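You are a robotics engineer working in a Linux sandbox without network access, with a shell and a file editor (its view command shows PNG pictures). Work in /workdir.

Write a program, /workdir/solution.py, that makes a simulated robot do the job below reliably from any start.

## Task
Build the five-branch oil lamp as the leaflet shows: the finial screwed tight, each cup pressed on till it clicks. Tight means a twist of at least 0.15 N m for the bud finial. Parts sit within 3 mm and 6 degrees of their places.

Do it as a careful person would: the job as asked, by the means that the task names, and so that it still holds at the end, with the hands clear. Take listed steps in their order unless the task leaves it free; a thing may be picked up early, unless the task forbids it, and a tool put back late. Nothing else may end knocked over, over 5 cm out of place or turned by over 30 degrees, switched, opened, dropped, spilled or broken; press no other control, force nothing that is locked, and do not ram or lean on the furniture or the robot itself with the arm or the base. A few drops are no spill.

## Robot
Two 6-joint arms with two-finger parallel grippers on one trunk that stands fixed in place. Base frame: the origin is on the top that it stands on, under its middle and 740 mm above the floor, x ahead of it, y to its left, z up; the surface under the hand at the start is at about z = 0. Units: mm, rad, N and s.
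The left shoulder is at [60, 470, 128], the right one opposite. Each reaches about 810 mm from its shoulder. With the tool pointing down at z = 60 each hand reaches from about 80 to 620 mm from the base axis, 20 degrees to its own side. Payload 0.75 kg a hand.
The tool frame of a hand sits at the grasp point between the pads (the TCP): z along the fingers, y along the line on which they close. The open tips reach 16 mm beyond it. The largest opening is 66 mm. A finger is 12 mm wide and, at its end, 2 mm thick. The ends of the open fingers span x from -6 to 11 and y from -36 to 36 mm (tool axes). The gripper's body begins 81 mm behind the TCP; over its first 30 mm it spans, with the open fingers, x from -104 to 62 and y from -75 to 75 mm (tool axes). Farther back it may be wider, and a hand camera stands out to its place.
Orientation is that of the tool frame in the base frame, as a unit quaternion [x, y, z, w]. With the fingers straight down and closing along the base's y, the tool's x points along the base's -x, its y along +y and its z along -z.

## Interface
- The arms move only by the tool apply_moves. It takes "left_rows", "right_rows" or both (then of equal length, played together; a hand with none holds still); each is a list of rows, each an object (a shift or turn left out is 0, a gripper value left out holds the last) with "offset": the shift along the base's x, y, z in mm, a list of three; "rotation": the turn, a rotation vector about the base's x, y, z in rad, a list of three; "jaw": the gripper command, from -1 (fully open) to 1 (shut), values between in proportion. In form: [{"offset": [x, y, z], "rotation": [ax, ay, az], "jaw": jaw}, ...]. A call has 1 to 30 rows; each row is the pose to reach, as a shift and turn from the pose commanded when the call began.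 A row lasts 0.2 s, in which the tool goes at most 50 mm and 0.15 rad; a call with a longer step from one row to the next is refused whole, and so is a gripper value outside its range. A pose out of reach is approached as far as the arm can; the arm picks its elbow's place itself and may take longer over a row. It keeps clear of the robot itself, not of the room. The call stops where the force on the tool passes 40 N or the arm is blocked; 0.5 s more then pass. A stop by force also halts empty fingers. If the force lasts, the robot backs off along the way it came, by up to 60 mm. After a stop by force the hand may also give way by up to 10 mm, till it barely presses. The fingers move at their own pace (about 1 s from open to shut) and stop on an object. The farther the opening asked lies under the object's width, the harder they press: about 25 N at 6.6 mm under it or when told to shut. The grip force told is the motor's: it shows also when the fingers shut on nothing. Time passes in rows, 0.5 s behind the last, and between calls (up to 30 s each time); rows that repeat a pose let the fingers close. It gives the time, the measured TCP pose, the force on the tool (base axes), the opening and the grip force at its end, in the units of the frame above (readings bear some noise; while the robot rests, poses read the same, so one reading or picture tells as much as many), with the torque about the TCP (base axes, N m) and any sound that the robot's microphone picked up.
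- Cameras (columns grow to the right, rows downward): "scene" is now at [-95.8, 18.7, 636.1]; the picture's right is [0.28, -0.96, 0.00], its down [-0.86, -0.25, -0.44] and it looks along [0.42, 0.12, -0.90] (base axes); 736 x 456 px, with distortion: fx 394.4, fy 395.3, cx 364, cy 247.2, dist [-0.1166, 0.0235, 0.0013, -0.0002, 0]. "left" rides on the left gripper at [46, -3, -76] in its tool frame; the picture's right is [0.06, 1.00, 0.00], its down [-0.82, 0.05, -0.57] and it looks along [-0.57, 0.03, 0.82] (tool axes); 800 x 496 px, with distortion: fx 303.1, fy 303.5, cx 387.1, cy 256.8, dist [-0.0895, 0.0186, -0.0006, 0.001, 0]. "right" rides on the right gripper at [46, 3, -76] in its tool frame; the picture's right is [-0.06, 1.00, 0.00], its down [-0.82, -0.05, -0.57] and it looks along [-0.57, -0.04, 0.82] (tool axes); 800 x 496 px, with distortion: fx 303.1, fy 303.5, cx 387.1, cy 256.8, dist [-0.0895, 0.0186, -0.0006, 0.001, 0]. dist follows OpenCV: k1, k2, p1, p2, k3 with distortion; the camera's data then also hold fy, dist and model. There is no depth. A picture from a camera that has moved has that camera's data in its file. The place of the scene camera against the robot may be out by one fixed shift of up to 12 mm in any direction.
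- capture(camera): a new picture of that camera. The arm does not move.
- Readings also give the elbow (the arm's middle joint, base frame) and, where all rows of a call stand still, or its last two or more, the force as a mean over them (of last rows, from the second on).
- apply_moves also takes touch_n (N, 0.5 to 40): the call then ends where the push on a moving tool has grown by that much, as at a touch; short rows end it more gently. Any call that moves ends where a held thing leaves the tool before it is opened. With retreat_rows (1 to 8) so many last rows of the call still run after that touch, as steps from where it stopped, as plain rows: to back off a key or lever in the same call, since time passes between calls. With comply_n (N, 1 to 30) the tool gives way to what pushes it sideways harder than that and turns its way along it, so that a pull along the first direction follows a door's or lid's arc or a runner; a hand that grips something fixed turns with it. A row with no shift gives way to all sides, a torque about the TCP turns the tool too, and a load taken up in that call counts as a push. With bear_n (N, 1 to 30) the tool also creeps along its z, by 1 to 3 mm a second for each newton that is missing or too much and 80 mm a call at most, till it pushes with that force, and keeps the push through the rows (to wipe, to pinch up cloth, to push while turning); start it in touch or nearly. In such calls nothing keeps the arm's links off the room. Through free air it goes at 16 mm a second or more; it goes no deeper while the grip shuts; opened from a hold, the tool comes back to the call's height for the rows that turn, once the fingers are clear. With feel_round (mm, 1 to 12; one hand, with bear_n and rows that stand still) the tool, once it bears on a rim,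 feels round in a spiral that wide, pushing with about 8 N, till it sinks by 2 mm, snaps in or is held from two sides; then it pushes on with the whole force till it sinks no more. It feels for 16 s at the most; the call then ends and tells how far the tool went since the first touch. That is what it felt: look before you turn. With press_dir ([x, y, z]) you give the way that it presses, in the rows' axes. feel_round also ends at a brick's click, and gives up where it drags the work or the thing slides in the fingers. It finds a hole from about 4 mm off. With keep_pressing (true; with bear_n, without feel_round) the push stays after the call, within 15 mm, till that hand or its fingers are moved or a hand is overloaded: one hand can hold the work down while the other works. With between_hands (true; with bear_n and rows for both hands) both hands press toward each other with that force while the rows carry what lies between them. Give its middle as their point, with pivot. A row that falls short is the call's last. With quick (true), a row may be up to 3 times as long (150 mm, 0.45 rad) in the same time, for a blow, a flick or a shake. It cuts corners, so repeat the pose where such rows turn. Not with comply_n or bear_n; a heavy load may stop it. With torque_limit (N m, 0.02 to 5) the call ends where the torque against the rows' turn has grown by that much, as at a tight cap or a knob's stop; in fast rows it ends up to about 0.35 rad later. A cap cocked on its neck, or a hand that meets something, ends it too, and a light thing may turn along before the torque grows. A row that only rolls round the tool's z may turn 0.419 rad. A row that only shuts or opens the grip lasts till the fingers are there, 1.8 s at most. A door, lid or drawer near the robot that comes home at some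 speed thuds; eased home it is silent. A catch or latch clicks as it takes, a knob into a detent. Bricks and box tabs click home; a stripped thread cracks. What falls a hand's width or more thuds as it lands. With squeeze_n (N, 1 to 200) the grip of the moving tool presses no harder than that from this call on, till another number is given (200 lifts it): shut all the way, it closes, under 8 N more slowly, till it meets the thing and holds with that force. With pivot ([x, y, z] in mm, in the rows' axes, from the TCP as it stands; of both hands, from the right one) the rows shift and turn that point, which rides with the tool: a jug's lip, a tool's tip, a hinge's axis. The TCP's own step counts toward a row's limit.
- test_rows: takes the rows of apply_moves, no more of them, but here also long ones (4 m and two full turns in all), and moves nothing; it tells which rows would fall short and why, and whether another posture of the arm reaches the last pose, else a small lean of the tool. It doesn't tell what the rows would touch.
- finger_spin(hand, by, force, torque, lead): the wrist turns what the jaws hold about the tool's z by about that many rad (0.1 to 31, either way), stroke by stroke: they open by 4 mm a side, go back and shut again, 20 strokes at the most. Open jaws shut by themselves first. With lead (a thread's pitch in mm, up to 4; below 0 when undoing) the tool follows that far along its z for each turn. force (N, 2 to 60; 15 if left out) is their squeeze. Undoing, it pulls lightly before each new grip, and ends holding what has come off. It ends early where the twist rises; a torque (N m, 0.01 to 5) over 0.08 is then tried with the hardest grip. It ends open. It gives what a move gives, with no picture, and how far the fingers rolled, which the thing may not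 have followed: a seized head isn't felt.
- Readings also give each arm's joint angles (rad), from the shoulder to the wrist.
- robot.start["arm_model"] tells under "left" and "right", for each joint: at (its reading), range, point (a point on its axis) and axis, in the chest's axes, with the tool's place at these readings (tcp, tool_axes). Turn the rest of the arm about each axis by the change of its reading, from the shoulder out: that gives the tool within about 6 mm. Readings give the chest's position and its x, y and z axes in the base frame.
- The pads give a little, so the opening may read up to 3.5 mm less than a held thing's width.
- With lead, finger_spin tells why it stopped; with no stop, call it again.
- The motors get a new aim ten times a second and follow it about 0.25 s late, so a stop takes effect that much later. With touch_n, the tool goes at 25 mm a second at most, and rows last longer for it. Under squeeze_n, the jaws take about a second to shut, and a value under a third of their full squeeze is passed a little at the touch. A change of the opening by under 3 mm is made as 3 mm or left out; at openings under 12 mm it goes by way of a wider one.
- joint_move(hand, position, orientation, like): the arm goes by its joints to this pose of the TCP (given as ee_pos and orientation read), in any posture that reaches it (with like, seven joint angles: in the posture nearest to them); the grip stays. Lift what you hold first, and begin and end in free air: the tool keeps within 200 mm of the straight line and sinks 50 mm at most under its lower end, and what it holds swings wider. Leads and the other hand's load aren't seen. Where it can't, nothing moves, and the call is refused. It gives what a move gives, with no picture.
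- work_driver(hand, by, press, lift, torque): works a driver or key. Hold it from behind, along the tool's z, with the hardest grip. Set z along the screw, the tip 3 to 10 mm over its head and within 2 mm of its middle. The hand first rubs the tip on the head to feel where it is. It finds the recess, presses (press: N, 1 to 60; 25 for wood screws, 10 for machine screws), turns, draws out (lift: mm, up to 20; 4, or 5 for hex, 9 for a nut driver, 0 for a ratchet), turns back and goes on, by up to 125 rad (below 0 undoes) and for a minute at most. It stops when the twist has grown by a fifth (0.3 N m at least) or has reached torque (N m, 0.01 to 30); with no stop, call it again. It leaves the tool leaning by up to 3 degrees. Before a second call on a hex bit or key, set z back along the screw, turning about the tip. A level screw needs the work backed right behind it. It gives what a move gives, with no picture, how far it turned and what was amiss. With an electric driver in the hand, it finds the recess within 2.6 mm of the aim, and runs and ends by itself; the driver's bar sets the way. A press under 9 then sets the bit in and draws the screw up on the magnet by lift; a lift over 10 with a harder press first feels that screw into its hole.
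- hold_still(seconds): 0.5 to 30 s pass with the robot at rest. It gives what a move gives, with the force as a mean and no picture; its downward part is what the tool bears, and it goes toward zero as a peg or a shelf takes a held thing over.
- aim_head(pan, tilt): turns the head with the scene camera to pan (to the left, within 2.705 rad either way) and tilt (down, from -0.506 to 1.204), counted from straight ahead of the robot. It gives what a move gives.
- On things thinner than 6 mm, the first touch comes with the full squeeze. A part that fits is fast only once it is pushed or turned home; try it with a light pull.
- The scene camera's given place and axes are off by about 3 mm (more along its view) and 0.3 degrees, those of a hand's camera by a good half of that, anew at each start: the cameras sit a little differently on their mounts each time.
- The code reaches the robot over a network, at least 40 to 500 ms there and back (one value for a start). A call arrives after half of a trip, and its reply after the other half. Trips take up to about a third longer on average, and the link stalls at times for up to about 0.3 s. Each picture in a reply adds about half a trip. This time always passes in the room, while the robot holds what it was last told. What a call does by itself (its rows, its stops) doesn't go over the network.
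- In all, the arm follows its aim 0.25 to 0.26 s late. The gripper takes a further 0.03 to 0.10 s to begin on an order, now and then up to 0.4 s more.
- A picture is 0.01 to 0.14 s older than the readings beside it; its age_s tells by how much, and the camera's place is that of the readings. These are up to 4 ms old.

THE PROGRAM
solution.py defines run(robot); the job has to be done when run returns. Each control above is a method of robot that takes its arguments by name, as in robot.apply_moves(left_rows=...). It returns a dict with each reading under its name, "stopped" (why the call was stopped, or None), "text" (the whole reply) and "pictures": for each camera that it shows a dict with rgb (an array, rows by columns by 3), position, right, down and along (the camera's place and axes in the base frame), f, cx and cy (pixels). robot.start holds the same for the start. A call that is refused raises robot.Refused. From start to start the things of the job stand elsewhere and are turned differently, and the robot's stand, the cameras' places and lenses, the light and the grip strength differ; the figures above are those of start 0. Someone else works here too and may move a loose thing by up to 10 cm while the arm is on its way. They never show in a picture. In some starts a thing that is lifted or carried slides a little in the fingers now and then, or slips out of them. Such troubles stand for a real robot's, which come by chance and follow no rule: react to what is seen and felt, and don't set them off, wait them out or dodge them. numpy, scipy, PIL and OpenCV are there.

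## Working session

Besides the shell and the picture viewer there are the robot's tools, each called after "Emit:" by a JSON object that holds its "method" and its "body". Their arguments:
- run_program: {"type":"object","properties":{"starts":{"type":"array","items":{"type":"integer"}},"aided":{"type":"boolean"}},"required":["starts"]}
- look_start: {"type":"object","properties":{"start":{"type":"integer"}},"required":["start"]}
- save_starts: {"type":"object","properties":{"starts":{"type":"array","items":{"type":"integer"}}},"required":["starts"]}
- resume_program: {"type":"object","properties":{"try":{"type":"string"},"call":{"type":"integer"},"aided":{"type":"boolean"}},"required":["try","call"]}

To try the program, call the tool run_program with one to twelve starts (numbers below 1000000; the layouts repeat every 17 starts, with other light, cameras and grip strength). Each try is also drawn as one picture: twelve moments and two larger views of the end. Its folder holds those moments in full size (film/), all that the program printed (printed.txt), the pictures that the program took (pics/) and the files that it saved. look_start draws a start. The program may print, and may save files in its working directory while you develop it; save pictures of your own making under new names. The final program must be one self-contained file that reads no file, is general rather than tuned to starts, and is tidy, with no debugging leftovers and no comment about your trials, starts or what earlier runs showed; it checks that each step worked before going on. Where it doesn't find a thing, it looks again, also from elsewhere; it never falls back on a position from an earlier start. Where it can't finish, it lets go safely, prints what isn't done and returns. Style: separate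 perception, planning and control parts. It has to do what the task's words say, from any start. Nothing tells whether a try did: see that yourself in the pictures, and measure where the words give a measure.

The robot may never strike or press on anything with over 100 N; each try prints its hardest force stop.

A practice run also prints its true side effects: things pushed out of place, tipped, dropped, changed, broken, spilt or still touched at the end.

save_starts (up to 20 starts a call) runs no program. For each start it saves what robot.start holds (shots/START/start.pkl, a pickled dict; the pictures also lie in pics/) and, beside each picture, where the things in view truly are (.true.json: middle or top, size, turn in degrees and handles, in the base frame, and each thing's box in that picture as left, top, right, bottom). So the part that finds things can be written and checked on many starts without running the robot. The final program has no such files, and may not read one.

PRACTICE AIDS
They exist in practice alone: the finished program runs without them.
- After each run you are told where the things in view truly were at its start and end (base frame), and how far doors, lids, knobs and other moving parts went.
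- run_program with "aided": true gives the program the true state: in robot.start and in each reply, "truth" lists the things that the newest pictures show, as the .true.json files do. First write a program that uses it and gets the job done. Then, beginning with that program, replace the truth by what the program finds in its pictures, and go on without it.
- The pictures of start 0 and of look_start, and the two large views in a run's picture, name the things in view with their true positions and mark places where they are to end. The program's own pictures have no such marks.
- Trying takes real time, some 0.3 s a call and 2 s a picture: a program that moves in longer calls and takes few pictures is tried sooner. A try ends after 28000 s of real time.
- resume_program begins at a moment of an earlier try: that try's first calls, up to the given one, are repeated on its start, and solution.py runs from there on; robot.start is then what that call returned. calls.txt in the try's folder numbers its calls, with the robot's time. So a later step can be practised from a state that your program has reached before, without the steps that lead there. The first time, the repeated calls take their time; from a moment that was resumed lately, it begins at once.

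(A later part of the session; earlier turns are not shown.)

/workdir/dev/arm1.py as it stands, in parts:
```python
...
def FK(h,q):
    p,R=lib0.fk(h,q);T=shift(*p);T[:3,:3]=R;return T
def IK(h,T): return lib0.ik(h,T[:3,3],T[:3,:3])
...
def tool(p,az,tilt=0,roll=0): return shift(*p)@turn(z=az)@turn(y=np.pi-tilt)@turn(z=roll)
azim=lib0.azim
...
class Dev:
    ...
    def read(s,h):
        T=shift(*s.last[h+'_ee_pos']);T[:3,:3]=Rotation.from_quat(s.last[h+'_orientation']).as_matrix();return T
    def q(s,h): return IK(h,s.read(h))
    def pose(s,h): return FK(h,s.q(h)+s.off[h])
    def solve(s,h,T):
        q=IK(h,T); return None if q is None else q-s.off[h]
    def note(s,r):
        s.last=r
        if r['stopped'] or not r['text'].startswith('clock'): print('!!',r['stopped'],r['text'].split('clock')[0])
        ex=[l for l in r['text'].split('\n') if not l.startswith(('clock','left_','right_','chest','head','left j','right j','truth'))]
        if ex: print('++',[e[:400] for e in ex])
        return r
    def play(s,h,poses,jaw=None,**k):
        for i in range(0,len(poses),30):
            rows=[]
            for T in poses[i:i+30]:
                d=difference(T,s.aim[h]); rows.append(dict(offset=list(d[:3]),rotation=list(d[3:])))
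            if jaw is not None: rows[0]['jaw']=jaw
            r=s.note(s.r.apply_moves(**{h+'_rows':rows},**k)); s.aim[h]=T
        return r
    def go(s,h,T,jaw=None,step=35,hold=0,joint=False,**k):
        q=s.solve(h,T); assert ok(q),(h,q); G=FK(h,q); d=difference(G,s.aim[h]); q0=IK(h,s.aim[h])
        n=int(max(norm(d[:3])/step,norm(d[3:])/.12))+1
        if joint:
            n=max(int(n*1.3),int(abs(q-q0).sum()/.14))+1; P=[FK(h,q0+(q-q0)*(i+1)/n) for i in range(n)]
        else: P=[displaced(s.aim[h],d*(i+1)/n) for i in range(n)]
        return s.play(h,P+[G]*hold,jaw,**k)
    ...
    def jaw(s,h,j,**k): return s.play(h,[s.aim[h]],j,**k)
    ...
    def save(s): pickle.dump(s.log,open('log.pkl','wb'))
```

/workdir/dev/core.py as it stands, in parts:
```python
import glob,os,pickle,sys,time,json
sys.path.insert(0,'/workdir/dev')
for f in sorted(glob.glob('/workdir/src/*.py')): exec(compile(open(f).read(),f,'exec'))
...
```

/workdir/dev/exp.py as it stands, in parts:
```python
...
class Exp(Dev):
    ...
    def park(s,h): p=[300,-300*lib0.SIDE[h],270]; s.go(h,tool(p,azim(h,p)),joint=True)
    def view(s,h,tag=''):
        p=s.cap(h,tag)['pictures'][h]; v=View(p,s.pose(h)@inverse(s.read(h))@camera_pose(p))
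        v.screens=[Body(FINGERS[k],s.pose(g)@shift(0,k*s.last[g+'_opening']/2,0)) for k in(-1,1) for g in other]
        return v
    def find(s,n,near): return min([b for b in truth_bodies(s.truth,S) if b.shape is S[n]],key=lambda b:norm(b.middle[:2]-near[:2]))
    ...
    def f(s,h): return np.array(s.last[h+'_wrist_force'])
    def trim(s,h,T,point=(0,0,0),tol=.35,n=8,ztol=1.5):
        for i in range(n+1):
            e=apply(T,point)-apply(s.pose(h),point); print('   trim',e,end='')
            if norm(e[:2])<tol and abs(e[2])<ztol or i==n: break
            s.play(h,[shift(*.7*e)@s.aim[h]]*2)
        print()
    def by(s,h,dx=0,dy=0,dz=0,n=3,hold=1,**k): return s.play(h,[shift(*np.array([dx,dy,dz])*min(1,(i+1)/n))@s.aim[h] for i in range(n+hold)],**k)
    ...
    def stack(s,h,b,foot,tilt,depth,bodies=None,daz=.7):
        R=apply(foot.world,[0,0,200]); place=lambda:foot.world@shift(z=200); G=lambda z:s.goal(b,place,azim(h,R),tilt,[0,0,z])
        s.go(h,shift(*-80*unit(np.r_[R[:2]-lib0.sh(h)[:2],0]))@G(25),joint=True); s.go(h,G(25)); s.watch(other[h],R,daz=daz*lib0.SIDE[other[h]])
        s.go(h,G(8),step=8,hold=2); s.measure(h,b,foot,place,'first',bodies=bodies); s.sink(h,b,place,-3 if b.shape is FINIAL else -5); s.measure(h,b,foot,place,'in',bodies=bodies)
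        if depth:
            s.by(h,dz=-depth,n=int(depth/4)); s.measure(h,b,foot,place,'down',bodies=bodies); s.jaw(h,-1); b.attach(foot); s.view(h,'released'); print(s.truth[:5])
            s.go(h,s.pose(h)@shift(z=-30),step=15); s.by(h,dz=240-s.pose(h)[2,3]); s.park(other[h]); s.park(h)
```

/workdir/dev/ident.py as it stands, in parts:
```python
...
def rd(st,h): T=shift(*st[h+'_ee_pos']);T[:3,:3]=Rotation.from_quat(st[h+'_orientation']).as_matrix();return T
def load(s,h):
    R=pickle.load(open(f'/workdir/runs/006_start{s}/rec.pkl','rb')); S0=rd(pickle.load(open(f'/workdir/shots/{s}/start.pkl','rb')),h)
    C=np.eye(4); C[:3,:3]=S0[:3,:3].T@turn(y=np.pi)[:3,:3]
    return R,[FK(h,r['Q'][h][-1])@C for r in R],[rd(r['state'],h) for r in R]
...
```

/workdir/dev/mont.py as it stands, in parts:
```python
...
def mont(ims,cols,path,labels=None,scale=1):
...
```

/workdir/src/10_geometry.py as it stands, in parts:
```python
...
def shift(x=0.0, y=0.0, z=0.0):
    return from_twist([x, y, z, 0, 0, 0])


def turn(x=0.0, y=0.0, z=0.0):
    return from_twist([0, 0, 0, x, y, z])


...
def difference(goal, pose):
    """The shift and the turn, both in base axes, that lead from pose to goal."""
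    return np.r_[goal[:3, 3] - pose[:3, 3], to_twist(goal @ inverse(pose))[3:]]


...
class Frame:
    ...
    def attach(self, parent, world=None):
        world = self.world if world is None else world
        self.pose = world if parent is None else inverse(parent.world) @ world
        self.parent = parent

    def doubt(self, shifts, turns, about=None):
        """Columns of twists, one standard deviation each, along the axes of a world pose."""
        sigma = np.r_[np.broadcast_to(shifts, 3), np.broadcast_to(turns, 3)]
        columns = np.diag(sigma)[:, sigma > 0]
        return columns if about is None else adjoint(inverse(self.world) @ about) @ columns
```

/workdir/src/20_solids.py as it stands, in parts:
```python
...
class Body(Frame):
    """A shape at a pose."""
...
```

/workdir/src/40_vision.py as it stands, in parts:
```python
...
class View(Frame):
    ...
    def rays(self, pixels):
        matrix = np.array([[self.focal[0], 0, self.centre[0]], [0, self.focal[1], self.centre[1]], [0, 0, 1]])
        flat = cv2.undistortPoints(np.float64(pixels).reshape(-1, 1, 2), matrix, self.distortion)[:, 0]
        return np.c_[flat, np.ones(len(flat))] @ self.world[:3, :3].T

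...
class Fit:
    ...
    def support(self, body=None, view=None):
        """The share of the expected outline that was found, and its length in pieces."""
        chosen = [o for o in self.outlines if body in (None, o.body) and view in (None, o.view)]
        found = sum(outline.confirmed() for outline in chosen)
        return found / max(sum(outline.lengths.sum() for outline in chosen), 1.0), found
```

View /workdir/runs/010_start6/film.png

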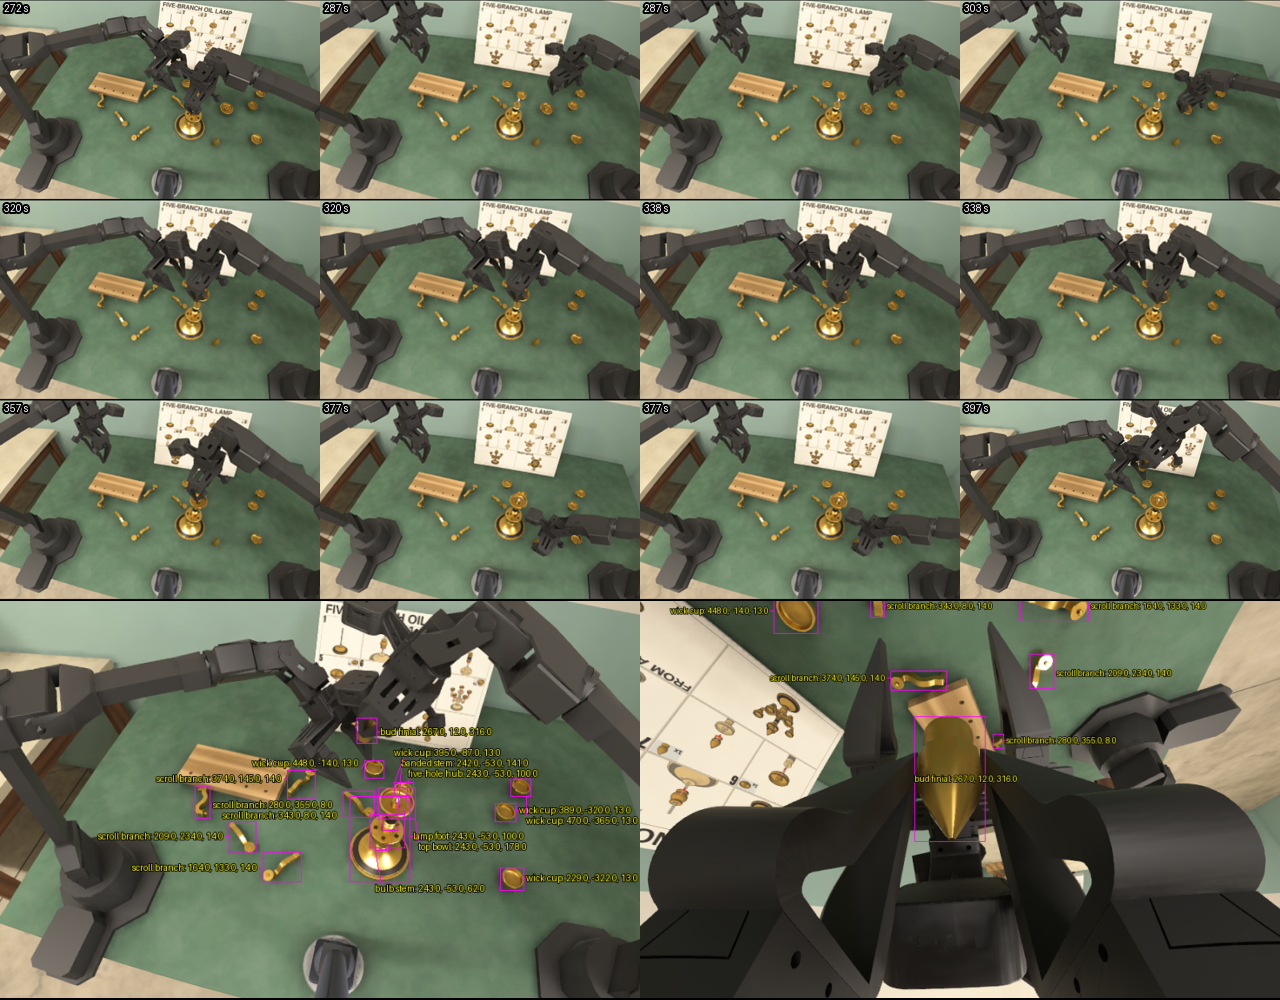

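```bash
cd /workdir; python - <<'E'
s=open('dev/arm1.py').read()
s=s.replace("**k)); s.aim[h]=T\n","**k)); s.aim[h]=T\n            if 'now the measured' in r['text']: s.aim[h]=s.read(h)\n            if r['stopped']: break\n").replace("'right j','truth'","'right j','truth','stops so far'")
open('dev/arm1.py','w').write(s)
E
cat > solution.py <<'E'
import sys; sys.path.insert(0,'/workdir/dev')
from exp import *
def run(robot):
    d=Exp(robot)
    try: main(d)
    finally: d.save()
def main(d):
    foot=Body(FOOT,shift(242,-54)); h='right'
    B=[foot]+[Body(x,shift(z=z)@turn(z=np.radians(-123)),foot) for x,z in((BULB,40),(HUB,84),(BANDED,115),(BOWL,167))]
    c=Body(FINIAL,d.pose(h)@shift(2.5,0,32)@turn(y=np.pi)); c.pose=shift(*c.pose[:3,3])@turn(z=np.radians(12)); c.attach(d.hand[h]); v=d.view(h); print(Fit([v],[c],[(c,c.doubt(1.5,.03))]).solve().support())
    d.stack(h,c,foot,0,0,B)
    for i in range(3):
        r=d.note(d.r.finger_spin(hand=h,by=12,force=15,torque=.2,lead=1)); print(r['text'][:r['text'].find('left_ee')],d.pose(h)[:3,3],d.q(h)); d.view('left','spun'); print([t for t in d.truth if t['centre'][2]>50])
        if 'twist' in r['text'] or 'tight' in r['text']: break
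E
```

```text
(no output)
```

Emit:
{"method": "resume_program", "body": {"try": "010_start6", "call": 236, "aided": true}}

```text
start 6: the program ran to its end; ended at 538 s after 31 calls; force stops 2, the hardest at 47 N; side effects: lamp finial is still touched; picture: runs/011_start6/film.png
truly, at the start (base frame, mm): lamp foot middle [200.0, -12.0, 100.0], turned 55.0 degrees; bulb stem middle [503.0, 254.0, 22.0], turned 129.0 degrees; five-hole hub middle [491.0, 103.0, 16.0], turned -92.0 degrees; banded stem middle [317.0, -132.0, 26.0], turned -136.0 degrees; top bowl middle [353.0, -202.0, 11.0], turned 13.0 degrees; scroll branch middle [374.0, 145.0, 14.0], turned -28.0 degrees; scroll branch middle [164.0, 133.0, 14.0], turned 141.0 degrees; scroll branch middle [280.0, 355.0, 8.0], turned -176.0 degrees; scroll branch middle [343.0, 8.0, 14.0], turned -124.0 degrees; scroll branch middle [209.0, 234.0, 14.0], turned -129.0 degrees; bud finial middle [186.0, -161.0, 26.0], turned 12.0 degrees; wick cup middle [395.0, -87.0, 13.0], turned 165.0 degrees; wick cup middle [389.0, -320.0, 13.0], turned -147.0 degrees; wick cup middle [448.0, -14.0, 13.0], turned 81.0 degrees; wick cup middle [229.0, -322.0, 13.0], turned 139.0 degrees; wick cup middle [470.0, -365.0, 13.0], turned -177.0 degrees
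truly, at the end (base frame, mm): lamp foot middle [243.0, -53.0, 100.0], turned 112.0 degrees; bulb stem middle [243.0, -53.0, 62.0], turned 96.0 degrees; five-hole hub middle [243.0, -53.0, 100.0], turned -123.0 degrees; banded stem middle [243.0, -53.0, 141.0], turned -122.0 degrees; top bowl middle [243.0, -53.0, 178.0], turned 40.0 degrees; scroll branch middle [374.0, 145.0, 14.0], turned -28.0 degrees; scroll branch middle [164.0, 133.0, 14.0], turned 141.0 degrees; scroll branch middle [280.0, 355.0, 8.0], turned -176.0 degrees; scroll branch middle [343.0, 8.0, 14.0], turned -124.0 degrees; scroll branch middle [209.0, 234.0, 14.0], turned -129.0 degrees; bud finial middle [243.0, -53.0, 220.0], turned 106.0 degrees; wick cup middle [395.0, -87.0, 13.0], turned 165.0 degrees; wick cup middle [389.0, -320.0, 13.0], turned -147.0 degrees; wick cup middle [448.0, -14.0, 13.0], turned 81.0 degrees; wick cup middle [229.0, -322.0, 13.0], turned 139.0 degrees; wick cup middle [470.0, -365.0, 13.0], turned -177.0 degrees
}, {'name': 'banded stem', 'centre': [242.0, -53.0, 141.0], 'size': [23.0, 23.0, 52.0], 'yaw': -122.0, 'tilt': 0, 'foot_top_z': [115.0, 167.0]}, {'name': 'top bowl', 'centre': [243.0, -53.0, 178.0], 'size': [57.0, 57.0, 22.0], 'yaw': 40.0, 'tilt': 0, 'foot_top_z': [167.0, 189.0]}, {'name': 'bud finial', 'centre': [243.0, -53.0, 221.0], 'size': [26.0, 26.0, 52.0], 'yaw': -117.0, 'tilt': 0, 'foot_top_z': [195.0, 247.0]}]
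!! the arm has no room for the strokes 
++ ['fingers rolled: 0.646', 'strokes: 3', 'stopped: the arm has no room for the strokes']
clock: 497.9
 [241.3  -60.48 233.54] [1.11 0.11 1.43 0.11 1.32 2.71]
[{'name': 'lamp foot', 'centre': [243.0, -53.0, 100.0], 'size': [124.0, 124.0, 200.0], 'yaw': 112.0, 'tilt': 0, 'foot_top_z': [0.0, 200.0]}, {'name': 'bulb stem', 'centre': [243.0, -53.0, 62.0], 'size': [36.0, 36.0, 44.0], 'yaw': 96.0, 'tilt': 0, 'foot_top_z': [40.0, 84.0]}, {'name': 'five-hole hub', 'centre': [243.0, -53.0, 100.0], 'size': [62.0, 62.0, 31.0], 'yaw': -123.0, 'tilt': 0, 'foot_top_z': [84.0, 115.0]}, {'name': 'banded stem', 'centre': [242.0, -53.0, 141.0], 'size': [23.0, 23.0, 52.0], 'yaw': -122.0, 'tilt': 0, 'foot_top_z': [115.0, 167.0]}, {'name': 'top bowl', 'centre': [243.0, -53.0, 178.0], 'size': [57.0, 57.0, 22.0], 'yaw': 40.0, 'tilt': 0, 'foot_top_z': [167.0, 189.0]}, {'name': 'bud finial', 'centre': [243.0, -53.0, 221.0], 'size': [26.0, 26.0, 52.0], 'yaw': -153.0, 'tilt': 0, 'foot_top_z': [194.0, 247.0]}]
!! the arm has no room for the strokes 
++ ['fingers rolled: 2.007', 'strokes: 4', 'stopped: the arm has no room for the strokes']
clock: 537.3
 [241.31 -57.89 236.53] [1.1  0.11 1.42 0.13 1.32 2.38]
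[{'name': 'lamp foot', 'centre': [243.0, -53.0, 100.0], 'size': [124.0, 124.0, 200.0], 'yaw': 112.0, 'tilt': 0, 'foot_top_z': [0.0, 200.0]}, {'name': 'bulb stem', 'centre': [243.0, -53.0, 62.0], 'size': [36.0, 36.0, 44.0], 'yaw': 96.0, 'tilt': 0, 'foot_top_z': [40.0, 84.0]}, {'name': 'five-hole hub', 'centre': [243.0, -53.0, 100.0], 'size': [62.0, 62.0, 31.0], 'yaw': -123.0, 'tilt': 0, 'foot_top_z': [84.0, 115.0]}, {'name': 'banded stem', 'centre': [243.0, -53.0, 141.0], 'size': [23.0, 23.0, 52.0], 'yaw': -122.0, 'tilt': 0, 'foot_top_z': [115.0, 167.0]}, {'name': 'top bowl', 'centre': [243.0, -53.0, 178.0], 'size': [57.0, 57.0, 22.0], 'yaw': 40.0, 'tilt': 0, 'foot_top_z': [167.0, 189.0]}, {'name': 'bud finial', 'centre': [243.0, -53.0, 220.0], 'size': [26.0, 26.0, 52.0], 'yaw': 106.0, 'tilt': 0, 'foot_top_z': [194.0, 246.0]}]
```

```bash
cd /workdir/runs/011_start6; head -50 printed.txt | sed 's/np.float64//g' | cut -c1-230; sed -n '237,270p' calls.txt | tr '\n' ';'
```

```text
((0.7743295971085872), (107.3359245878069))
first rel [ 6.6   7.47 22.17] axis [-0.1 -2.4] base [241.79 -53.94   0.66] [0.02 0.01] sup [(0.75), (0.83), (0.9), (0.93)] F [ 6.1  5.4 13.2]
   sink [ 6.6   7.47 22.17] [ 6.1  5.4 13.2]
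   sink [ 2.28  4.54 19.12] [ 6.8 13.  14.6]
   sink [ 0.72  1.43 17.06] [ 7.2 13.3 14.9]
   sink [ 0.31  0.93 15.96] [ 7.7 12.6 15.8]
   sink [-3.42 -3.88  9.76] [0.5 1.8 1.7]
   sink [-3.4  -4.01  7.67] [-5.8 -9.6 -4.7]
   sink [-0.36 -2.21  8.03] [ -5.2 -14.6  -6.1]
   sink [ 0.28 -2.07  8.22] [ -5.  -15.2  -2. ]
   sink [ 1.21 -0.82  8.22] [ -5.7 -14.9  -1.3]
   sink [1.59 0.36 7.88] [ -2.2 -10.1   2.8]
   sink [2.41 2.02 7.25] [ 0.5 -4.1  7.4]
   sink [1.78 2.44 6.57] [ 3.2 -2.3 10.3]
   sink [0.4  1.45 5.26] [ 3.5 -0.1  9.7]
   sink [-0.73  0.37  1.53] [3.1 1.4 9. ]
   sink [-0.97  0.22  1.32] [3.5 0.7 7.9]
   sink [-0.97  0.12  1.22] [-0.3 -2.2  4.4]
in rel [-0.42 -0.11  1.39] axis [ 0.2  -1.77] base [241.7  -54.25   0.8 ] [0.04 0.06] sup [(0.61), (0.88), (0.95), (0.9)] F [-0.7 -2.4  6.1]
!! the arm has no room for the strokes 
++ ['fingers rolled: 2.234', 'strokes: 6', 'stopped: the arm has no room for the strokes']
clock: 461.0
 [240.67 -58.41 232.73] [1.12 0.11 1.44 0.1  1.31 3.06]
[{'name': 'lamp foot', 'centre': [243.0, -53.0, 100.0], 'size': [124.0, 124.0, 200.0], 'yaw': 112.0, 'tilt': 0, 'foot_top_z': [0.0, 200.0]}, {'name': 'bulb stem', 'centre': [243.0, -53.0, 62.0], 'size': [36.0, 36.0, 44.0], 'yaw': 
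!! the arm has no room for the strokes 
++ ['fingers rolled: 0.646', 'strokes: 3', 'stopped: the arm has no room for the strokes']
clock: 497.9
 [241.3  -60.48 233.54] [1.11 0.11 1.43 0.11 1.32 2.71]
[{'name': 'lamp foot', 'centre': [243.0, -53.0, 100.0], 'size': [124.0, 124.0, 200.0], 'yaw': 112.0, 'tilt': 0, 'foot_top_z': [0.0, 200.0]}, {'name': 'bulb stem', 'centre': [243.0, -53.0, 62.0], 'size': [36.0, 36.0, 44.0], 'yaw': 
!! the arm has no room for the strokes 
++ ['fingers rolled: 2.007', 'strokes: 4', 'stopped: the arm has no room for the strokes']
clock: 537.3
 [241.31 -57.89 236.53] [1.1  0.11 1.42 0.13 1.32 2.38]
[{'name': 'lamp foot', 'centre': [243.0, -53.0, 100.0], 'size': [124.0, 124.0, 200.0], 'yaw': 112.0, 'tilt': 0, 'foot_top_z': [0.0, 200.0]}, {'name': 'bulb stem', 'centre': [243.0, -53.0, 62.0], 'size': [36.0, 36.0, 44.0], 'yaw': 
237 381.6 s capture;238 384.6 s apply_moves;239 386.0 s apply_moves;240 392.0 s apply_moves;241 393.9 s apply_moves;242 394.2 s capture;243 394.8 s capture;244 396.5 s apply_moves;245 397.8 s apply_moves;246 399.0 s apply_moves;247 400.2 s apply_moves;248 401.5 s apply_moves;249 402.8 s apply_moves;250 404.1 s apply_moves;251 405.3 s apply_moves;252 406.5 s apply_moves;253 407.8 s apply_moves;254 409.0 s apply_moves;255 410.3 s apply_moves;256 411.5 s apply_moves;257 412.8 s apply_moves;258 414.0 s apply_moves;259 415.3 s apply_moves;260 415.6 s capture;261 416.1 s capture;262 461.0 s finger_spin;263 461.3 s capture;264 497.9 s finger_spin;265 498.3 s capture;266 537.3 s finger_spin;267 537.7 s capture;
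```

View /workdir/runs/011_start6/film.png

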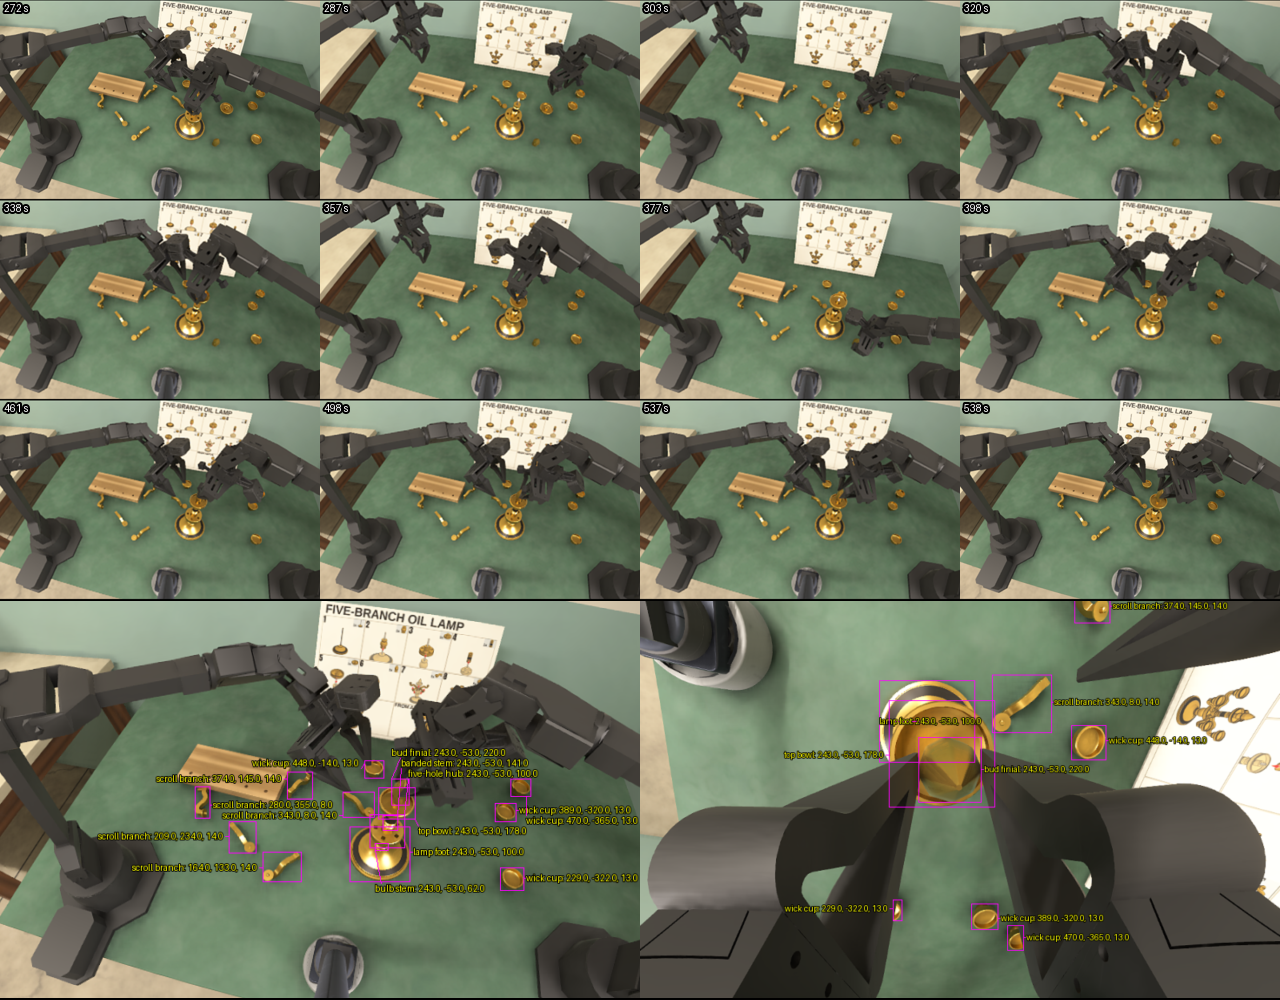

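```bash
cd /workdir; cat > solution.py <<'E'
import sys; sys.path.insert(0,'/workdir/dev')
from exp import *
def run(robot):
    d=Exp(robot)
    try: main(d)
    finally: d.save()
def main(d):
    foot=Body(FOOT,shift(242,-54)); h='right'
    d.go('left',d.pose('left')@shift(z=-80)); d.park('left'); d.jaw(h,-.5)
    G=tool([241.7,-54.2,227],azim(h,[242,-54]))@shift(-1); d.go(h,G,joint=True); d.trim(h,G,tol=.7)
    for i in range(5):
        r=d.note(d.r.finger_spin(hand=h,by=12,force=15,torque=.2,lead=1)); print(r['text'][:r['text'].find('left_ee')],d.pose(h)[:3,3],d.q(h),r['right_wrist_torque']); d.view('right','spun'); print([(t['name'],t['centre'],t['yaw'],t['foot_top_z']) for t in d.truth if t['centre'][2]>50])
        if r['stopped']: break
    print(r['text'],r.keys())
E
```

```text
(no output)
```

Emit:
{"method": "resume_program", "body": {"try": "011_start6", "call": 263, "aided": true}}

```text
start 6: the program ran to its end; ended at 527 s after 15 calls; force stops 0; side effects: lamp finial is still touched; picture: runs/012_start6/film.png
truly, at the start (base frame, mm): lamp foot middle [200.0, -12.0, 100.0], turned 55.0 degrees; bulb stem middle [503.0, 254.0, 22.0], turned 129.0 degrees; five-hole hub middle [491.0, 103.0, 16.0], turned -92.0 degrees; banded stem middle [317.0, -132.0, 26.0], turned -136.0 degrees; top bowl middle [353.0, -202.0, 11.0], turned 13.0 degrees; scroll branch middle [374.0, 145.0, 14.0], turned -28.0 degrees; scroll branch middle [164.0, 133.0, 14.0], turned 141.0 degrees; scroll branch middle [280.0, 355.0, 8.0], turned -176.0 degrees; scroll branch middle [343.0, 8.0, 14.0], turned -124.0 degrees; scroll branch middle [209.0, 234.0, 14.0], turned -129.0 degrees; bud finial middle [186.0, -161.0, 26.0], turned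 12.0 degrees; wick cup middle [395.0, -87.0, 13.0], turned 165.0 degrees; wick cup middle [389.0, -320.0, 13.0], turned -147.0 degrees; wick cup middle [448.0, -14.0, 13.0], turned 81.0 degrees; wick cup middle [229.0, -322.0, 13.0], turned 139.0 degrees; wick cup middle [470.0, -365.0, 13.0], turned -177.0 degrees
truly, at the end (base frame, mm): lamp foot middle [243.0, -53.0, 100.0], turned 112.0 degrees; bulb stem middle [243.0, -53.0, 62.0], turned 96.0 degrees; five-hole hub middle [243.0, -53.0, 100.0], turned -123.0 degrees; banded stem middle [243.0, -53.0, 141.0], turned -122.0 degrees; top bowl middle [243.0, -53.0, 178.0], turned 40.0 degrees; scroll branch middle [374.0, 145.0, 14.0], turned -28.0 degrees; scroll branch middle [164.0, 133.0, 14.0], turned 141.0 degrees; scroll branch middle [280.0, 355.0, 8.0], turned -176.0 degrees; scroll branch middle [343.0, 8.0, 14.0], turned -124.0 degrees; scroll branch middle [209.0, 234.0, 14.0], turned -129.0 degrees; bud finial middle [243.0, -53.0, 220.0], turned 92.0 degrees; wick cup middle [395.0, -87.0, 13.0], turned 165.0 degrees; wick cup middle [389.0, -320.0, 13.0], turned -147.0 degrees; wick cup middle [448.0, -14.0, 13.0], turned 81.0 degrees; wick cup middle [229.0, -322.0, 13.0], turned 139.0 degrees; wick cup middle [470.0, -365.0, 13.0], turned -177.0 degrees
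   trim [-1.46  1.98 -3.71]   trim [-0.96  1.59 -2.9 ]   trim [-0.34 -0.73 -1.9 ]   trim [ 0.53 -0.31  1.69]   trim [ 0.64 -0.31  1.99]   trim [ 0.64 -0.31  1.99]   trim [ 0.23 -0.02  1.95]   trim [ 0.23 -0.02  2.05]   trim [ 0.24 -0.33  0.05]
!! the arm has no room for the strokes 
++ ['fingers rolled: 2.67', 'strokes: 5', 'stopped: the arm has no room for the strokes']
clock: 526.4
 [242.54 -53.69 227.52] [1.13 0.37 1.06 0.07 1.74 3.06] [-0.07, -0.1, -0.03]
[('lamp foot', [243.0, -53.0, 100.0], 112.0, [0.0, 200.0]), ('bulb stem', [243.0, -53.0, 62.0], 96.0, [40.0, 84.0]), ('five-hole hub', [243.0, -53.0, 100.0], -123.0, [84.0, 115.0]), ('banded stem', [243.0, -53.0, 141.0], -122.0, [115.0, 167.0]), ('top bowl', [243.0, -53.0, 178.0], 40.0, [167.0, 189.0]), ('bud finial', [243.0, -53.0, 220.0], 92.0, [194.0, 246.0])]
clock: 526.4
left_ee_pos: [305.8, 304.0, 278.0]
left_orientation: [0.339, 0.939, 0.055, 0.013]
left_wrist_force: [1.7, -0.1, 0.5]
left_wrist_torque: [0.0, -0.01, 0.01]
left_opening: 66.1
left_gripper_force: 0.0
left_joint angles: [0.67, -0.194, 0.0, 1.623, -0.113, 1.723, -0.042]
left_elbow: [59.9, 470.0, 434.1]
right_ee_pos: [240.6, -52.7, 230.1]
right_orientation: [0.818, 0.574, -0.029, -0.024]
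right_wrist_force: [-2.1, 0.8, -0.3]
right_wrist_torque: [-0.07, -0.1, -0.03]
right_opening: 25.5
right_gripper_force: 13.1
right_joint angles: [1.131, 0.365, 0.0, 1.065, 0.072, 1.737, 3.061]
right_elbow: [129.1, -323.1, 386.8]
chest position: [0.0, -0.0, 128.3]
chest axes: [[1.0, 0.0, 0.0], [0.0, 1.0, 0.0], [0.0, 0.0, 1.0]]
head pan, tilt: [0.213, 1.014]
stops so far: 2, the hardest at 47 N
fingers rolled: 2.67
strokes: 5
stopped: the arm has no room for the strokes dict_keys(['stopped', 'text', 'clock', 'left_ee_pos', 'left_orientation', 'left_wrist_force', 'left_wrist_torque', 'left_opening', 'left_gripper_force', 'left_joint angles', 'left_elbow', 'right_ee_pos', 'right_orientation', 'right_wrist_force', 'right_wrist_torque', 'right_opening', 'right_gripper_force', 'right_joint angles', 'right_elbow', 'chest position', 'chest axes', 'head pan, tilt', 'stops so far', 'fingers rolled', 'strokes', 'truth', 'pictures'])
```

```bash
cd /workdir; cat > solution.py <<'E'
import sys; sys.path.insert(0,'/workdir/dev')
from exp import *
def run(robot):
    d=Exp(robot)
    try: main(d)
    finally: d.save()
def main(d):
    h='right'; z=226
    def say(tag): d.view('right','spun'); print(tag,d.last['clock'],d.pose(h)[:3,3],'q5',d.q(h)[5].round(3),'aim',IK(h,d.aim[h])[5].round(3),'tq',d.last['right_wrist_torque'],d.f(h),d.last['right_opening'],[(t['yaw'],t['foot_top_z'][0]) for t in d.truth if t['centre'][2]>50])
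    def roll(a,step=.4,**k):
        n=int(abs(a)/step)+1; A=d.aim[h]; return d.play(h,[A@turn(z=a*(i+1)/n) for i in range(n)],**k)
    for i in range(9):
        d.jaw(h,-.3); roll(-2.7-d.q(h)[5])
        G=tool([241.7,-54.2,z],azim(h,[242,-54]),0,-2.7); d.go(h,G,hold=2); d.trim(h,G,tol=1,n=3); z-=.8
        d.jaw(h,1); say('shut'); r=roll(5.4,torque_limit=.2); say('rolled')
        if r['stopped']: break
    for i in range(6):
        roll(.02); say('more')
        if abs(d.last['right_wrist_torque'][2])>.3: break
    d.jaw(h,-.3); say('open'); d.by(h,dz=35); d.park(h)
E
```

```text
(no output)
```

Emit:
{"method": "resume_program", "body": {"try": "012_start6", "call": 278, "aided": true}}

```text
start 6: the program ran to its end; ended at 660 s after 84 calls; force stops 0; side effects: none; picture: runs/013_start6/film.png
truly, at the start (base frame, mm): lamp foot middle [200.0, -12.0, 100.0], turned 55.0 degrees; bulb stem middle [503.0, 254.0, 22.0], turned 129.0 degrees; five-hole hub middle [491.0, 103.0, 16.0], turned -92.0 degrees; banded stem middle [317.0, -132.0, 26.0], turned -136.0 degrees; top bowl middle [353.0, -202.0, 11.0], turned 13.0 degrees; scroll branch middle [374.0, 145.0, 14.0], turned -28.0 degrees; scroll branch middle [164.0, 133.0, 14.0], turned 141.0 degrees; scroll branch middle [280.0, 355.0, 8.0], turned -176.0 degrees; scroll branch middle [343.0, 8.0, 14.0], turned -124.0 degrees; scroll branch middle [209.0, 234.0, 14.0], turned -129.0 degrees; bud finial middle [186.0, -161.0, 26.0], turned 12.0 degrees; wick cup middle [395.0, -87.0, 13.0], turned 165.0 degrees; wick cup middle [389.0, -320.0, 13.0], turned -147.0 degrees; wick cup middle [448.0, -14.0, 13.0], turned 81.0 degrees; wick cup middle [229.0, -322.0, 13.0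], turned 139.0 degrees; wick cup middle [470.0, -365.0, 13.0], turned -177.0 degrees
truly, at the end (base frame, mm): lamp foot middle [239.0, -43.0, 100.0], turned 50.0 degrees; bulb stem middle [239.0, -43.0, 62.0], turned 34.0 degrees; five-hole hub middle [239.0, -42.0, 99.0], turned 175.0 degrees; banded stem middle [239.0, -42.0, 141.0], turned 176.0 degrees; top bowl middle [240.0, -42.0, 178.0], turned -23.0 degrees; scroll branch middle [374.0, 145.0, 14.0], turned -28.0 degrees; scroll branch middle [164.0, 133.0, 14.0], turned 141.0 degrees; scroll branch middle [280.0, 355.0, 8.0], turned -176.0 degrees; scroll branch middle [343.0, 8.0, 14.0], turned -124.0 degrees; scroll branch middle [209.0, 234.0, 14.0], turned -129.0 degrees; bud finial middle [239.0, -43.0, 215.0], turned -87.0 degrees; wick cup middle [395.0, -87.0, 13.0], turned 165.0 degrees; wick cup middle [389.0, -320.0, 13.0], turned -147.0 degrees; wick cup middle [448.0, -14.0, 13.0], turned 81.0 degrees; wick cup middle [229.0, -322.0, 13.0], turned 139.0 degrees; wick cup middle [470.0, -365.0, 13.0], turned -177.0 degrees
m [-3.36 -0.65  8.56]   trim [-2.48  0.65  5.25]   trim [-1.08  0.93  1.32]   trim [-0.37 -0.09 -1.56]
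shut 618.5 [245.77 -56.01 224.15] q5 -2.679 aim -2.69 tq [0.26, 0.13, 0.05] [ 1.2 -2.1 -4.1] 23.2 [(104.0, 0.0), (87.0, 40.0), (-132.0, 84.0), (-131.0, 115.0), (30.0, 167.0), (2.0, 190.0)]
rolled 623.1 [239.72 -52.58 223.08] q5 2.705 aim 2.71 tq [-0.22, 0.26, 0.05] [ 6.3 14.4  5.1] 22.7 [(104.0, 0.0), (87.0, 40.0), (-132.0, 84.0), (-131.0, 115.0), (30.0, 167.0), (52.0, 189.0)]
   trim [-3.1   0.46  9.35]   trim [-2.8   1.25  5.02]   trim [-0.48 -0.69 -2.35]   trim [-0.38 -0.8  -2.65]
shut 635.3 [245.89 -56.   223.85] q5 -2.68 aim -2.691 tq [0.15, 0.07, 0.0] [3.1 0.2 0. ] 23.2 [(104.0, 0.0), (87.0, 40.0), (-132.0, 84.0), (-131.0, 115.0), (30.0, 167.0), (57.0, 189.0)]
!! stopped in row 9 (right hand): the held thing left the tool; the commanded pose is now the measured one 
++ ['stopped in row 9 (right hand): the held thing left the tool; the commanded pose is now the measured one']
rolled 640.4 [229.51 -53.3  229.79] q5 0.572 aim 0.572 tq [0.21, -0.09, -0.04] [-1.6  1.6  3.7] 0.0 [(50.0, 0.0), (34.0, 41.0), (175.0, 84.0), (176.0, 116.0), (-23.0, 167.0), (-87.0, 190.0)]
more 642.0 [229.02 -53.9  230.11] q5 0.581 aim 0.592 tq [0.16, -0.13, 0.0] [-3.4 -5.   0.3] 0.0 [(50.0, 0.0), (34.0, 40.0), (175.0, 84.0), (176.0, 115.0), (-23.0, 167.0), (-87.0, 189.0)]
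more 643.5 [228.22 -54.4  229.82] q5 0.603 aim 0.612 tq [0.21, -0.05, 0.02] [-4.9 -8.3 -1.5] 0.0 [(50.0, 0.0), (34.0, 40.0), (175.0, 84.0), (176.0, 115.0), (-23.0, 167.0), (-87.0, 189.0)]
more 645.2 [228.23 -54.2  229.99] q5 0.622 aim 0.632 tq [-0.28, 0.1, 0.02] [ 1.2  5.7 10.8] 0.0 [(50.0, 0.0), (34.0, 40.0), (175.0, 84.0), (176.0, 115.0), (-23.0, 167.0), (-87.0, 189.0)]
more 646.8 [227.64 -54.91 229.91] q5 0.641 aim 0.652 tq [0.13, -0.13, 0.0] [-4.7 -6.7 -1.4] 0.0 [(50.0, 0.0), (34.0, 40.0), (175.0, 84.0), (176.0, 115.0), (-23.0, 167.0), (-87.0, 189.0)]
more 648.4 [227.54 -54.8  230.02] q5 0.666 aim 0.672 tq [0.09, 0.06, 0.0] [-6.6 -9.2 -3. ] 0.0 [(50.0, 0.0), (34.0, 40.0), (175.0, 84.0), (176.0, 115.0), (-23.0, 167.0), (-87.0, 189.0)]
more 649.9 [227.73 -54.29 231.51] q5 0.686 aim 0.692 tq [0.21, -0.03, -0.02] [ -6.7 -12.7  -6. ] 0.0 [(50.0, 0.0), (34.0, 40.0), (175.0, 84.0), (176.0, 115.0), (-23.0, 167.0), (-87.0, 189.0)]
open 652.1 [230.31 -53.08 231.91] q5 0.69 aim 0.692 tq [-0.22, 0.11, 0.01] [2.2 5.3 4.2] 43.1 [(50.0, 0.0), (34.0, 40.0), (175.0, 84.0), (176.0, 115.0), (-23.0, 167.0), (-87.0, 189.0)]
```

```bash
cd /workdir/runs/013_start6; head -22 printed.txt | sed 's/np.float64//g' | cut -c1-260; tail -1 calls.txt
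```

```text
   trim [-4.73 -0.56  8.17]   trim [-0.17 -0.08  6.03]   trim [ 0.15 -0.1   0.24]
shut 537.5 [241.25 -54.41 227.23] q5 -2.676 aim -2.694 tq [0.03, 0.06, 0.02] [ 0.6  2.4 -1.4] 25.2 [(112.0, 0.0), (96.0, 40.0), (-123.0, 84.0), (-122.0, 115.0), (40.0, 167.0), (92.0, 194.0)]
rolled 541.7 [244.01 -56.1  228.18] q5 2.697 aim 2.706 tq [-0.22, 0.29, 0.0] [6.  7.7 5.4] 25.2 [(108.0, 0.0), (92.0, 41.0), (-127.0, 84.0), (-126.0, 116.0), (35.0, 167.0), (139.0, 194.0)]
   trim [-3.13 -2.07  8.48]   trim [-2.17  0.73  3.95]   trim [-0.98  0.92  2.13]   trim [-0.36  0.2  -1.38]
shut 554.0 [245.26 -55.8  226.74] q5 -2.68 aim -2.691 tq [0.22, 0.02, -0.02] [ 4.   3.1 -0.8] 24.9 [(108.0, 0.0), (92.0, 40.0), (-127.0, 84.0), (-126.0, 115.0), (35.0, 167.0), (144.0, 193.0)]
rolled 558.2 [240.92 -54.79 227.37] q5 2.704 aim 2.709 tq [-0.11, 0.28, 0.02] [3.8 8.4 3. ] 25.2 [(105.0, 0.0), (89.0, 40.0), (-130.0, 84.0), (-129.0, 115.0), (32.0, 167.0), (-167.0, 193.0)]
   trim [-3.16 -0.47  4.77]   trim [-1.89  0.63  4.63]   trim [0.2  0.41 0.53]
shut 569.1 [244.79 -55.81 224.13] q5 -2.678 aim -2.694 tq [-0.03, 0.03, 0.02] [3.3 1.1 0.9] 24.1 [(105.0, 0.0), (89.0, 40.0), (-130.0, 84.0), (-129.0, 115.0), (32.0, 167.0), (-161.0, 193.0)]
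rolled 573.7 [239.92 -52.7  223.71] q5 2.704 aim 2.706 tq [-0.15, 0.35, 0.01] [ 4.1 10.5  6.2] 23.5 [(105.0, 0.0), (88.0, 40.0), (-131.0, 84.0), (-130.0, 115.0), (31.0, 167.0), (-112.0, 192.0)]
   trim [-2.25 -1.97  8.86]   trim [-1.19  0.34  6.24]   trim [-0.98  1.12 -0.77]   trim [-0.98  0.91 -1.57]
shut 585.9 [244.28 -56.11 225.5 ] q5 -2.68 aim -2.694 tq [0.14, 0.04, 0.0] [ 0.4 -2.1 -2.9] 24.4 [(105.0, 0.0), (88.0, 40.0), (-131.0, 84.0), (-130.0, 115.0), (31.0, 167.0), (-111.0, 192.0)]
rolled 590.1 [239.62 -53.39 225.53] q5 2.702 aim 2.706 tq [-0.23, 0.21, 0.04] [ 2.9 10.   5. ] 23.8 [(103.0, 0.0), (87.0, 40.0), (-132.0, 84.0), (-131.0, 115.0), (30.0, 167.0), (-60.0, 191.0)]
   trim [-2.86 -0.75  7.08]   trim [-2.17  0.54  3.66]   trim [-1.17  0.63  0.56]   trim [-0.17  0.13 -0.04]
shut 602.2 [245.07 -55.51 223.11] q5 -2.679 aim -2.692 tq [0.21, 0.07, 0.03] [3.7 0.6 0.2] 23.0 [(103.0, 0.0), (87.0, 40.0), (-132.0, 84.0), (-131.0, 115.0), (30.0, 167.0), (-52.0, 191.0)]
rolled 606.4 [239.63 -52.4  222.32] q5 2.705 aim 2.708 tq [-0.16, 0.33, 0.05] [ 3.3  7.6 -0.2] 22.7 [(104.0, 0.0), (87.0, 40.0), (-132.0, 84.0), (-131.0, 115.0), (30.0, 167.0), (-2.0, 190.0)]
   trim [-3.36 -0.65  8.56]   trim [-2.48  0.65  5.25]   trim [-1.08  0.93  1.32]   trim [-0.37 -0.09 -1.56]
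shut 618.5 [245.77 -56.01 224.15] q5 -2.679 aim -2.69 tq [0.26, 0.13, 0.05] [ 1.2 -2.1 -4.1] 23.2 [(104.0, 0.0), (87.0, 40.0), (-132.0, 84.0), (-131.0, 115.0), (30.0, 167.0), (2.0, 190.0)]
rolled 623.1 [239.72 -52.58 223.08] q5 2.705 aim 2.71 tq [-0.22, 0.26, 0.05] [ 6.3 14.4  5.1] 22.7 [(104.0, 0.0), (87.0, 40.0), (-132.0, 84.0), (-131.0, 115.0), (30.0, 167.0), (52.0, 189.0)]
   trim [-3.1   0.46  9.35]   trim [-2.8   1.25  5.02]   trim [-0.48 -0.69 -2.35]   trim [-0.38 -0.8  -2.65]
shut 635.3 [245.89 -56.   223.85] q5 -2.68 aim -2.691 tq [0.15, 0.07, 0.0] [3.1 0.2 0. ] 23.2 [(104.0, 0.0), (87.0, 40.0), (-132.0, 84.0), (-131.0, 115.0), (30.0, 167.0), (57.0, 189.0)]
!! stopped in row 9 (right hand): the held thing left the tool; the commanded pose is now the measured one 
++ ['stopped in row 9 (right hand): the held thing left the tool; the commanded pose is now the measured one']
362 659.4 s apply_moves
```

```bash
cd /workdir/runs/013_start6; python -c "
import pickle
L=pickle.load(open('log.pkl','rb'))
for l in L[:17]: print(l['state']['clock'],[(t['centre'],t['tilt']) for t in l['truth'] if t['name'] in('lamp foot','bud finial')])
"; grep -n -E "^3[2-4][0-9] " calls.txt | tr '\n' ';'
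```

```text
537.5 [([243.0, -53.0, 100.0], 0), ([243.0, -53.0, 220.0], 0)]
541.7 [([244.0, -56.0, 101.0], 1), ([244.0, -54.0, 220.0], 1)]
554.0 [([244.0, -58.0, 100.0], 0), ([244.0, -58.0, 219.0], 0)]
558.2 [([241.0, -58.0, 101.0], 1), ([242.0, -57.0, 219.0], 1)]
569.1 [([241.0, -59.0, 100.0], 0), ([241.0, -59.0, 219.0], 0)]
573.7 [([241.0, -59.0, 100.0], 0), ([241.0, -59.0, 218.0], 0)]
585.9 [([241.0, -59.0, 100.0], 0), ([241.0, -59.0, 218.0], 0)]
590.1 [([240.0, -60.0, 100.0], 0), ([240.0, -60.0, 217.0], 0)]
602.2 [([240.0, -60.0, 100.0], 0), ([240.0, -60.0, 217.0], 0)]
606.4 [([241.0, -60.0, 100.0], 0), ([241.0, -60.0, 216.0], 0)]
618.5 [([240.0, -60.0, 100.0], 0), ([240.0, -60.0, 216.0], 0)]
623.1 [([241.0, -60.0, 100.0], 0), ([241.0, -60.0, 215.0], 0)]
635.3 [([241.0, -60.0, 100.0], 0), ([241.0, -60.0, 215.0], 0)]
640.4 [([240.0, -42.0, 101.0], 1), ([241.0, -40.0, 216.0], 1)]
642.0 [([240.0, -42.0, 101.0], 1), ([241.0, -41.0, 216.0], 1)]
643.5 [([240.0, -42.0, 101.0], 0), ([240.0, -42.0, 215.0], 0)]
645.2 [([240.0, -42.0, 100.0], 0), ([240.0, -42.0, 215.0], 0)]
320:320 598.3 s apply_moves;321:321 599.5 s apply_moves;322:322 600.7 s apply_moves;323:323 602.2 s apply_moves;324:324 602.5 s capture;325:325 606.4 s apply_moves;326:326 606.7 s capture;327:327 608.2 s apply_moves;328:328 611.8 s apply_moves;329:329 613.3 s apply_moves;330:330 614.5 s apply_moves;331:331 615.8 s apply_moves;332:332 617.0 s apply_moves;333:333 618.5 s apply_moves;334:334 618.8 s capture;335:335 623.1 s apply_moves;336:336 623.5 s capture;337:337 624.9 s apply_moves;338:338 628.5 s apply_moves;339:339 630.0 s apply_moves;340:340 631.3 s apply_moves;341:341 632.6 s apply_moves;342:342 633.8 s apply_moves;343:343 635.3 s apply_moves;344:344 635.6 s capture;345:345 640.4 s apply_moves;346:346 640.7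 s capture;347:347 642.0 s apply_moves;348:348 642.3 s capture;349:349 643.5 s apply_moves;
```

```bash
cd /workdir/dev; cat > ident3.py <<'E'
from ident import *
def jac(h,q): T=FK(h,q); return np.array([difference(FK(h,q+1e-5*e),T)/1e-5 for e in np.eye(6)]).T*np.array([1e-3]*3+[1]*3)[:,None]
def tau(st,h): return jac(h,IK(h,rd(st,h))).T@np.r_[st[h+'_wrist_force'],st[h+'_wrist_torque']]
if __name__=='__main__':
  ims=[]
  for h in('right','left'):
    I=[np.full((380,500,3),255,np.uint8) for j in range(6)]
    for s,c in zip((6,3,11),[(255,0,0),(0,0,255),(0,150,0)]):
        R,A,T=load(s,h); qa=np.array([r['Q'][h][-1] for r in R]); q=np.array([IK(h,t) for t in T]); t=np.array([tau(r['state'],h) for r in R]); e=(qa-q)*1000
        out=[]
        for j in range(6):
            p=np.polyfit(t[:,j],e[:,j],1); out.append(f'{p[0]:6.1f} {p[1]:6.1f} r{np.std(e[:,j]-np.polyval(p,t[:,j])):.1f}/{e[:,j].std():.1f} t{t[:,j].min():.2f}..{t[:,j].max():.2f}|')
            for a,b in zip(t[:,j]/[2,6,5,1,1,.2][j],(e[:,j]-e[:,j].mean())/30): cv2.circle(I[j],(int(250+a*250),int(190-b*190)),2,c,-1)
        print(h[0],s,*out)
    ims+=I
  for im in ims: im[190]=180; im[:,250]=180; im[0]=0; im[:,0]=0
  mont(ims,3,'/workdir/tmp/a.png')
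E
python ident3.py
```

```text
r 6   -3.7    3.7 r2.6/2.8 t-0.60..0.50|   -3.3   -7.4 r12.4/12.8 t-1.51..2.58|   -2.0   -1.8 r7.0/8.2 t-4.04..3.85|   -2.8   -7.3 r2.6/2.7 t-0.28..0.28|   -0.9   -0.2 r5.2/5.4 t-2.64..2.63|  -31.8    0.7 r2.9/3.1 t-0.07..0.10|
r 3   -5.6    8.1 r2.2/2.9 t-0.83..0.93|   -3.2   -8.6 r12.6/13.0 t-1.77..2.93|   -1.5    7.5 r5.0/6.0 t-3.88..4.12|   -2.5  -16.8 r2.9/2.9 t-0.39..0.36|   -1.0  -11.2 r4.5/4.8 t-3.16..2.62|  -48.8    4.4 r3.3/3.6 t-0.05..0.07|
r 11   -5.1    7.5 r2.7/3.0 t-0.76..0.67|   -2.8   -3.1 r11.9/12.3 t-1.98..2.52|   -2.0   -2.5 r5.7/7.4 t-4.35..4.66|   -1.1  -15.3 r3.0/3.0 t-0.37..0.29|   -0.8   -6.1 r4.2/4.3 t-3.28..2.75| -104.5    6.7 r3.3/4.5 t-0.06..0.08|
l 6   -1.1   12.7 r3.3/3.3 t-0.84..0.90|   -6.8    4.0 r8.0/11.4 t-1.77..2.95|   -3.0    5.1 r3.7/6.7 t-2.92..2.83|  -21.3 -104.9 r14.7/14.7 t-0.12..0.14|    0.9  -20.8 r4.9/5.0 t-1.50..1.56|  -39.7  107.8 r15.9/16.0 t-0.10..0.12|
l 3   -2.2   10.7 r2.6/2.7 t-0.79..1.07|   -7.6    1.5 r7.3/12.0 t-1.87..3.07|   -2.7   -3.4 r3.3/5.8 t-2.63..2.65|  -45.5  -87.0 r15.3/15.5 t-0.11..0.11|    0.7   -7.9 r5.1/5.1 t-1.44..1.32|  -54.3   90.3 r16.3/16.5 t-0.10..0.12|
l 11   -1.7   13.6 r3.2/3.3 t-0.91..0.76|   -4.8    5.2 r9.4/11.3 t-2.51..3.16|   -2.6    3.5 r4.7/7.8 t-3.56..3.96|  -90.5 -109.7 r17.4/18.1 t-0.24..0.11|   -0.7  -21.2 r5.1/5.2 t-1.65..1.84|   36.1  113.7 r18.4/18.5 t-0.13..0.11|
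```

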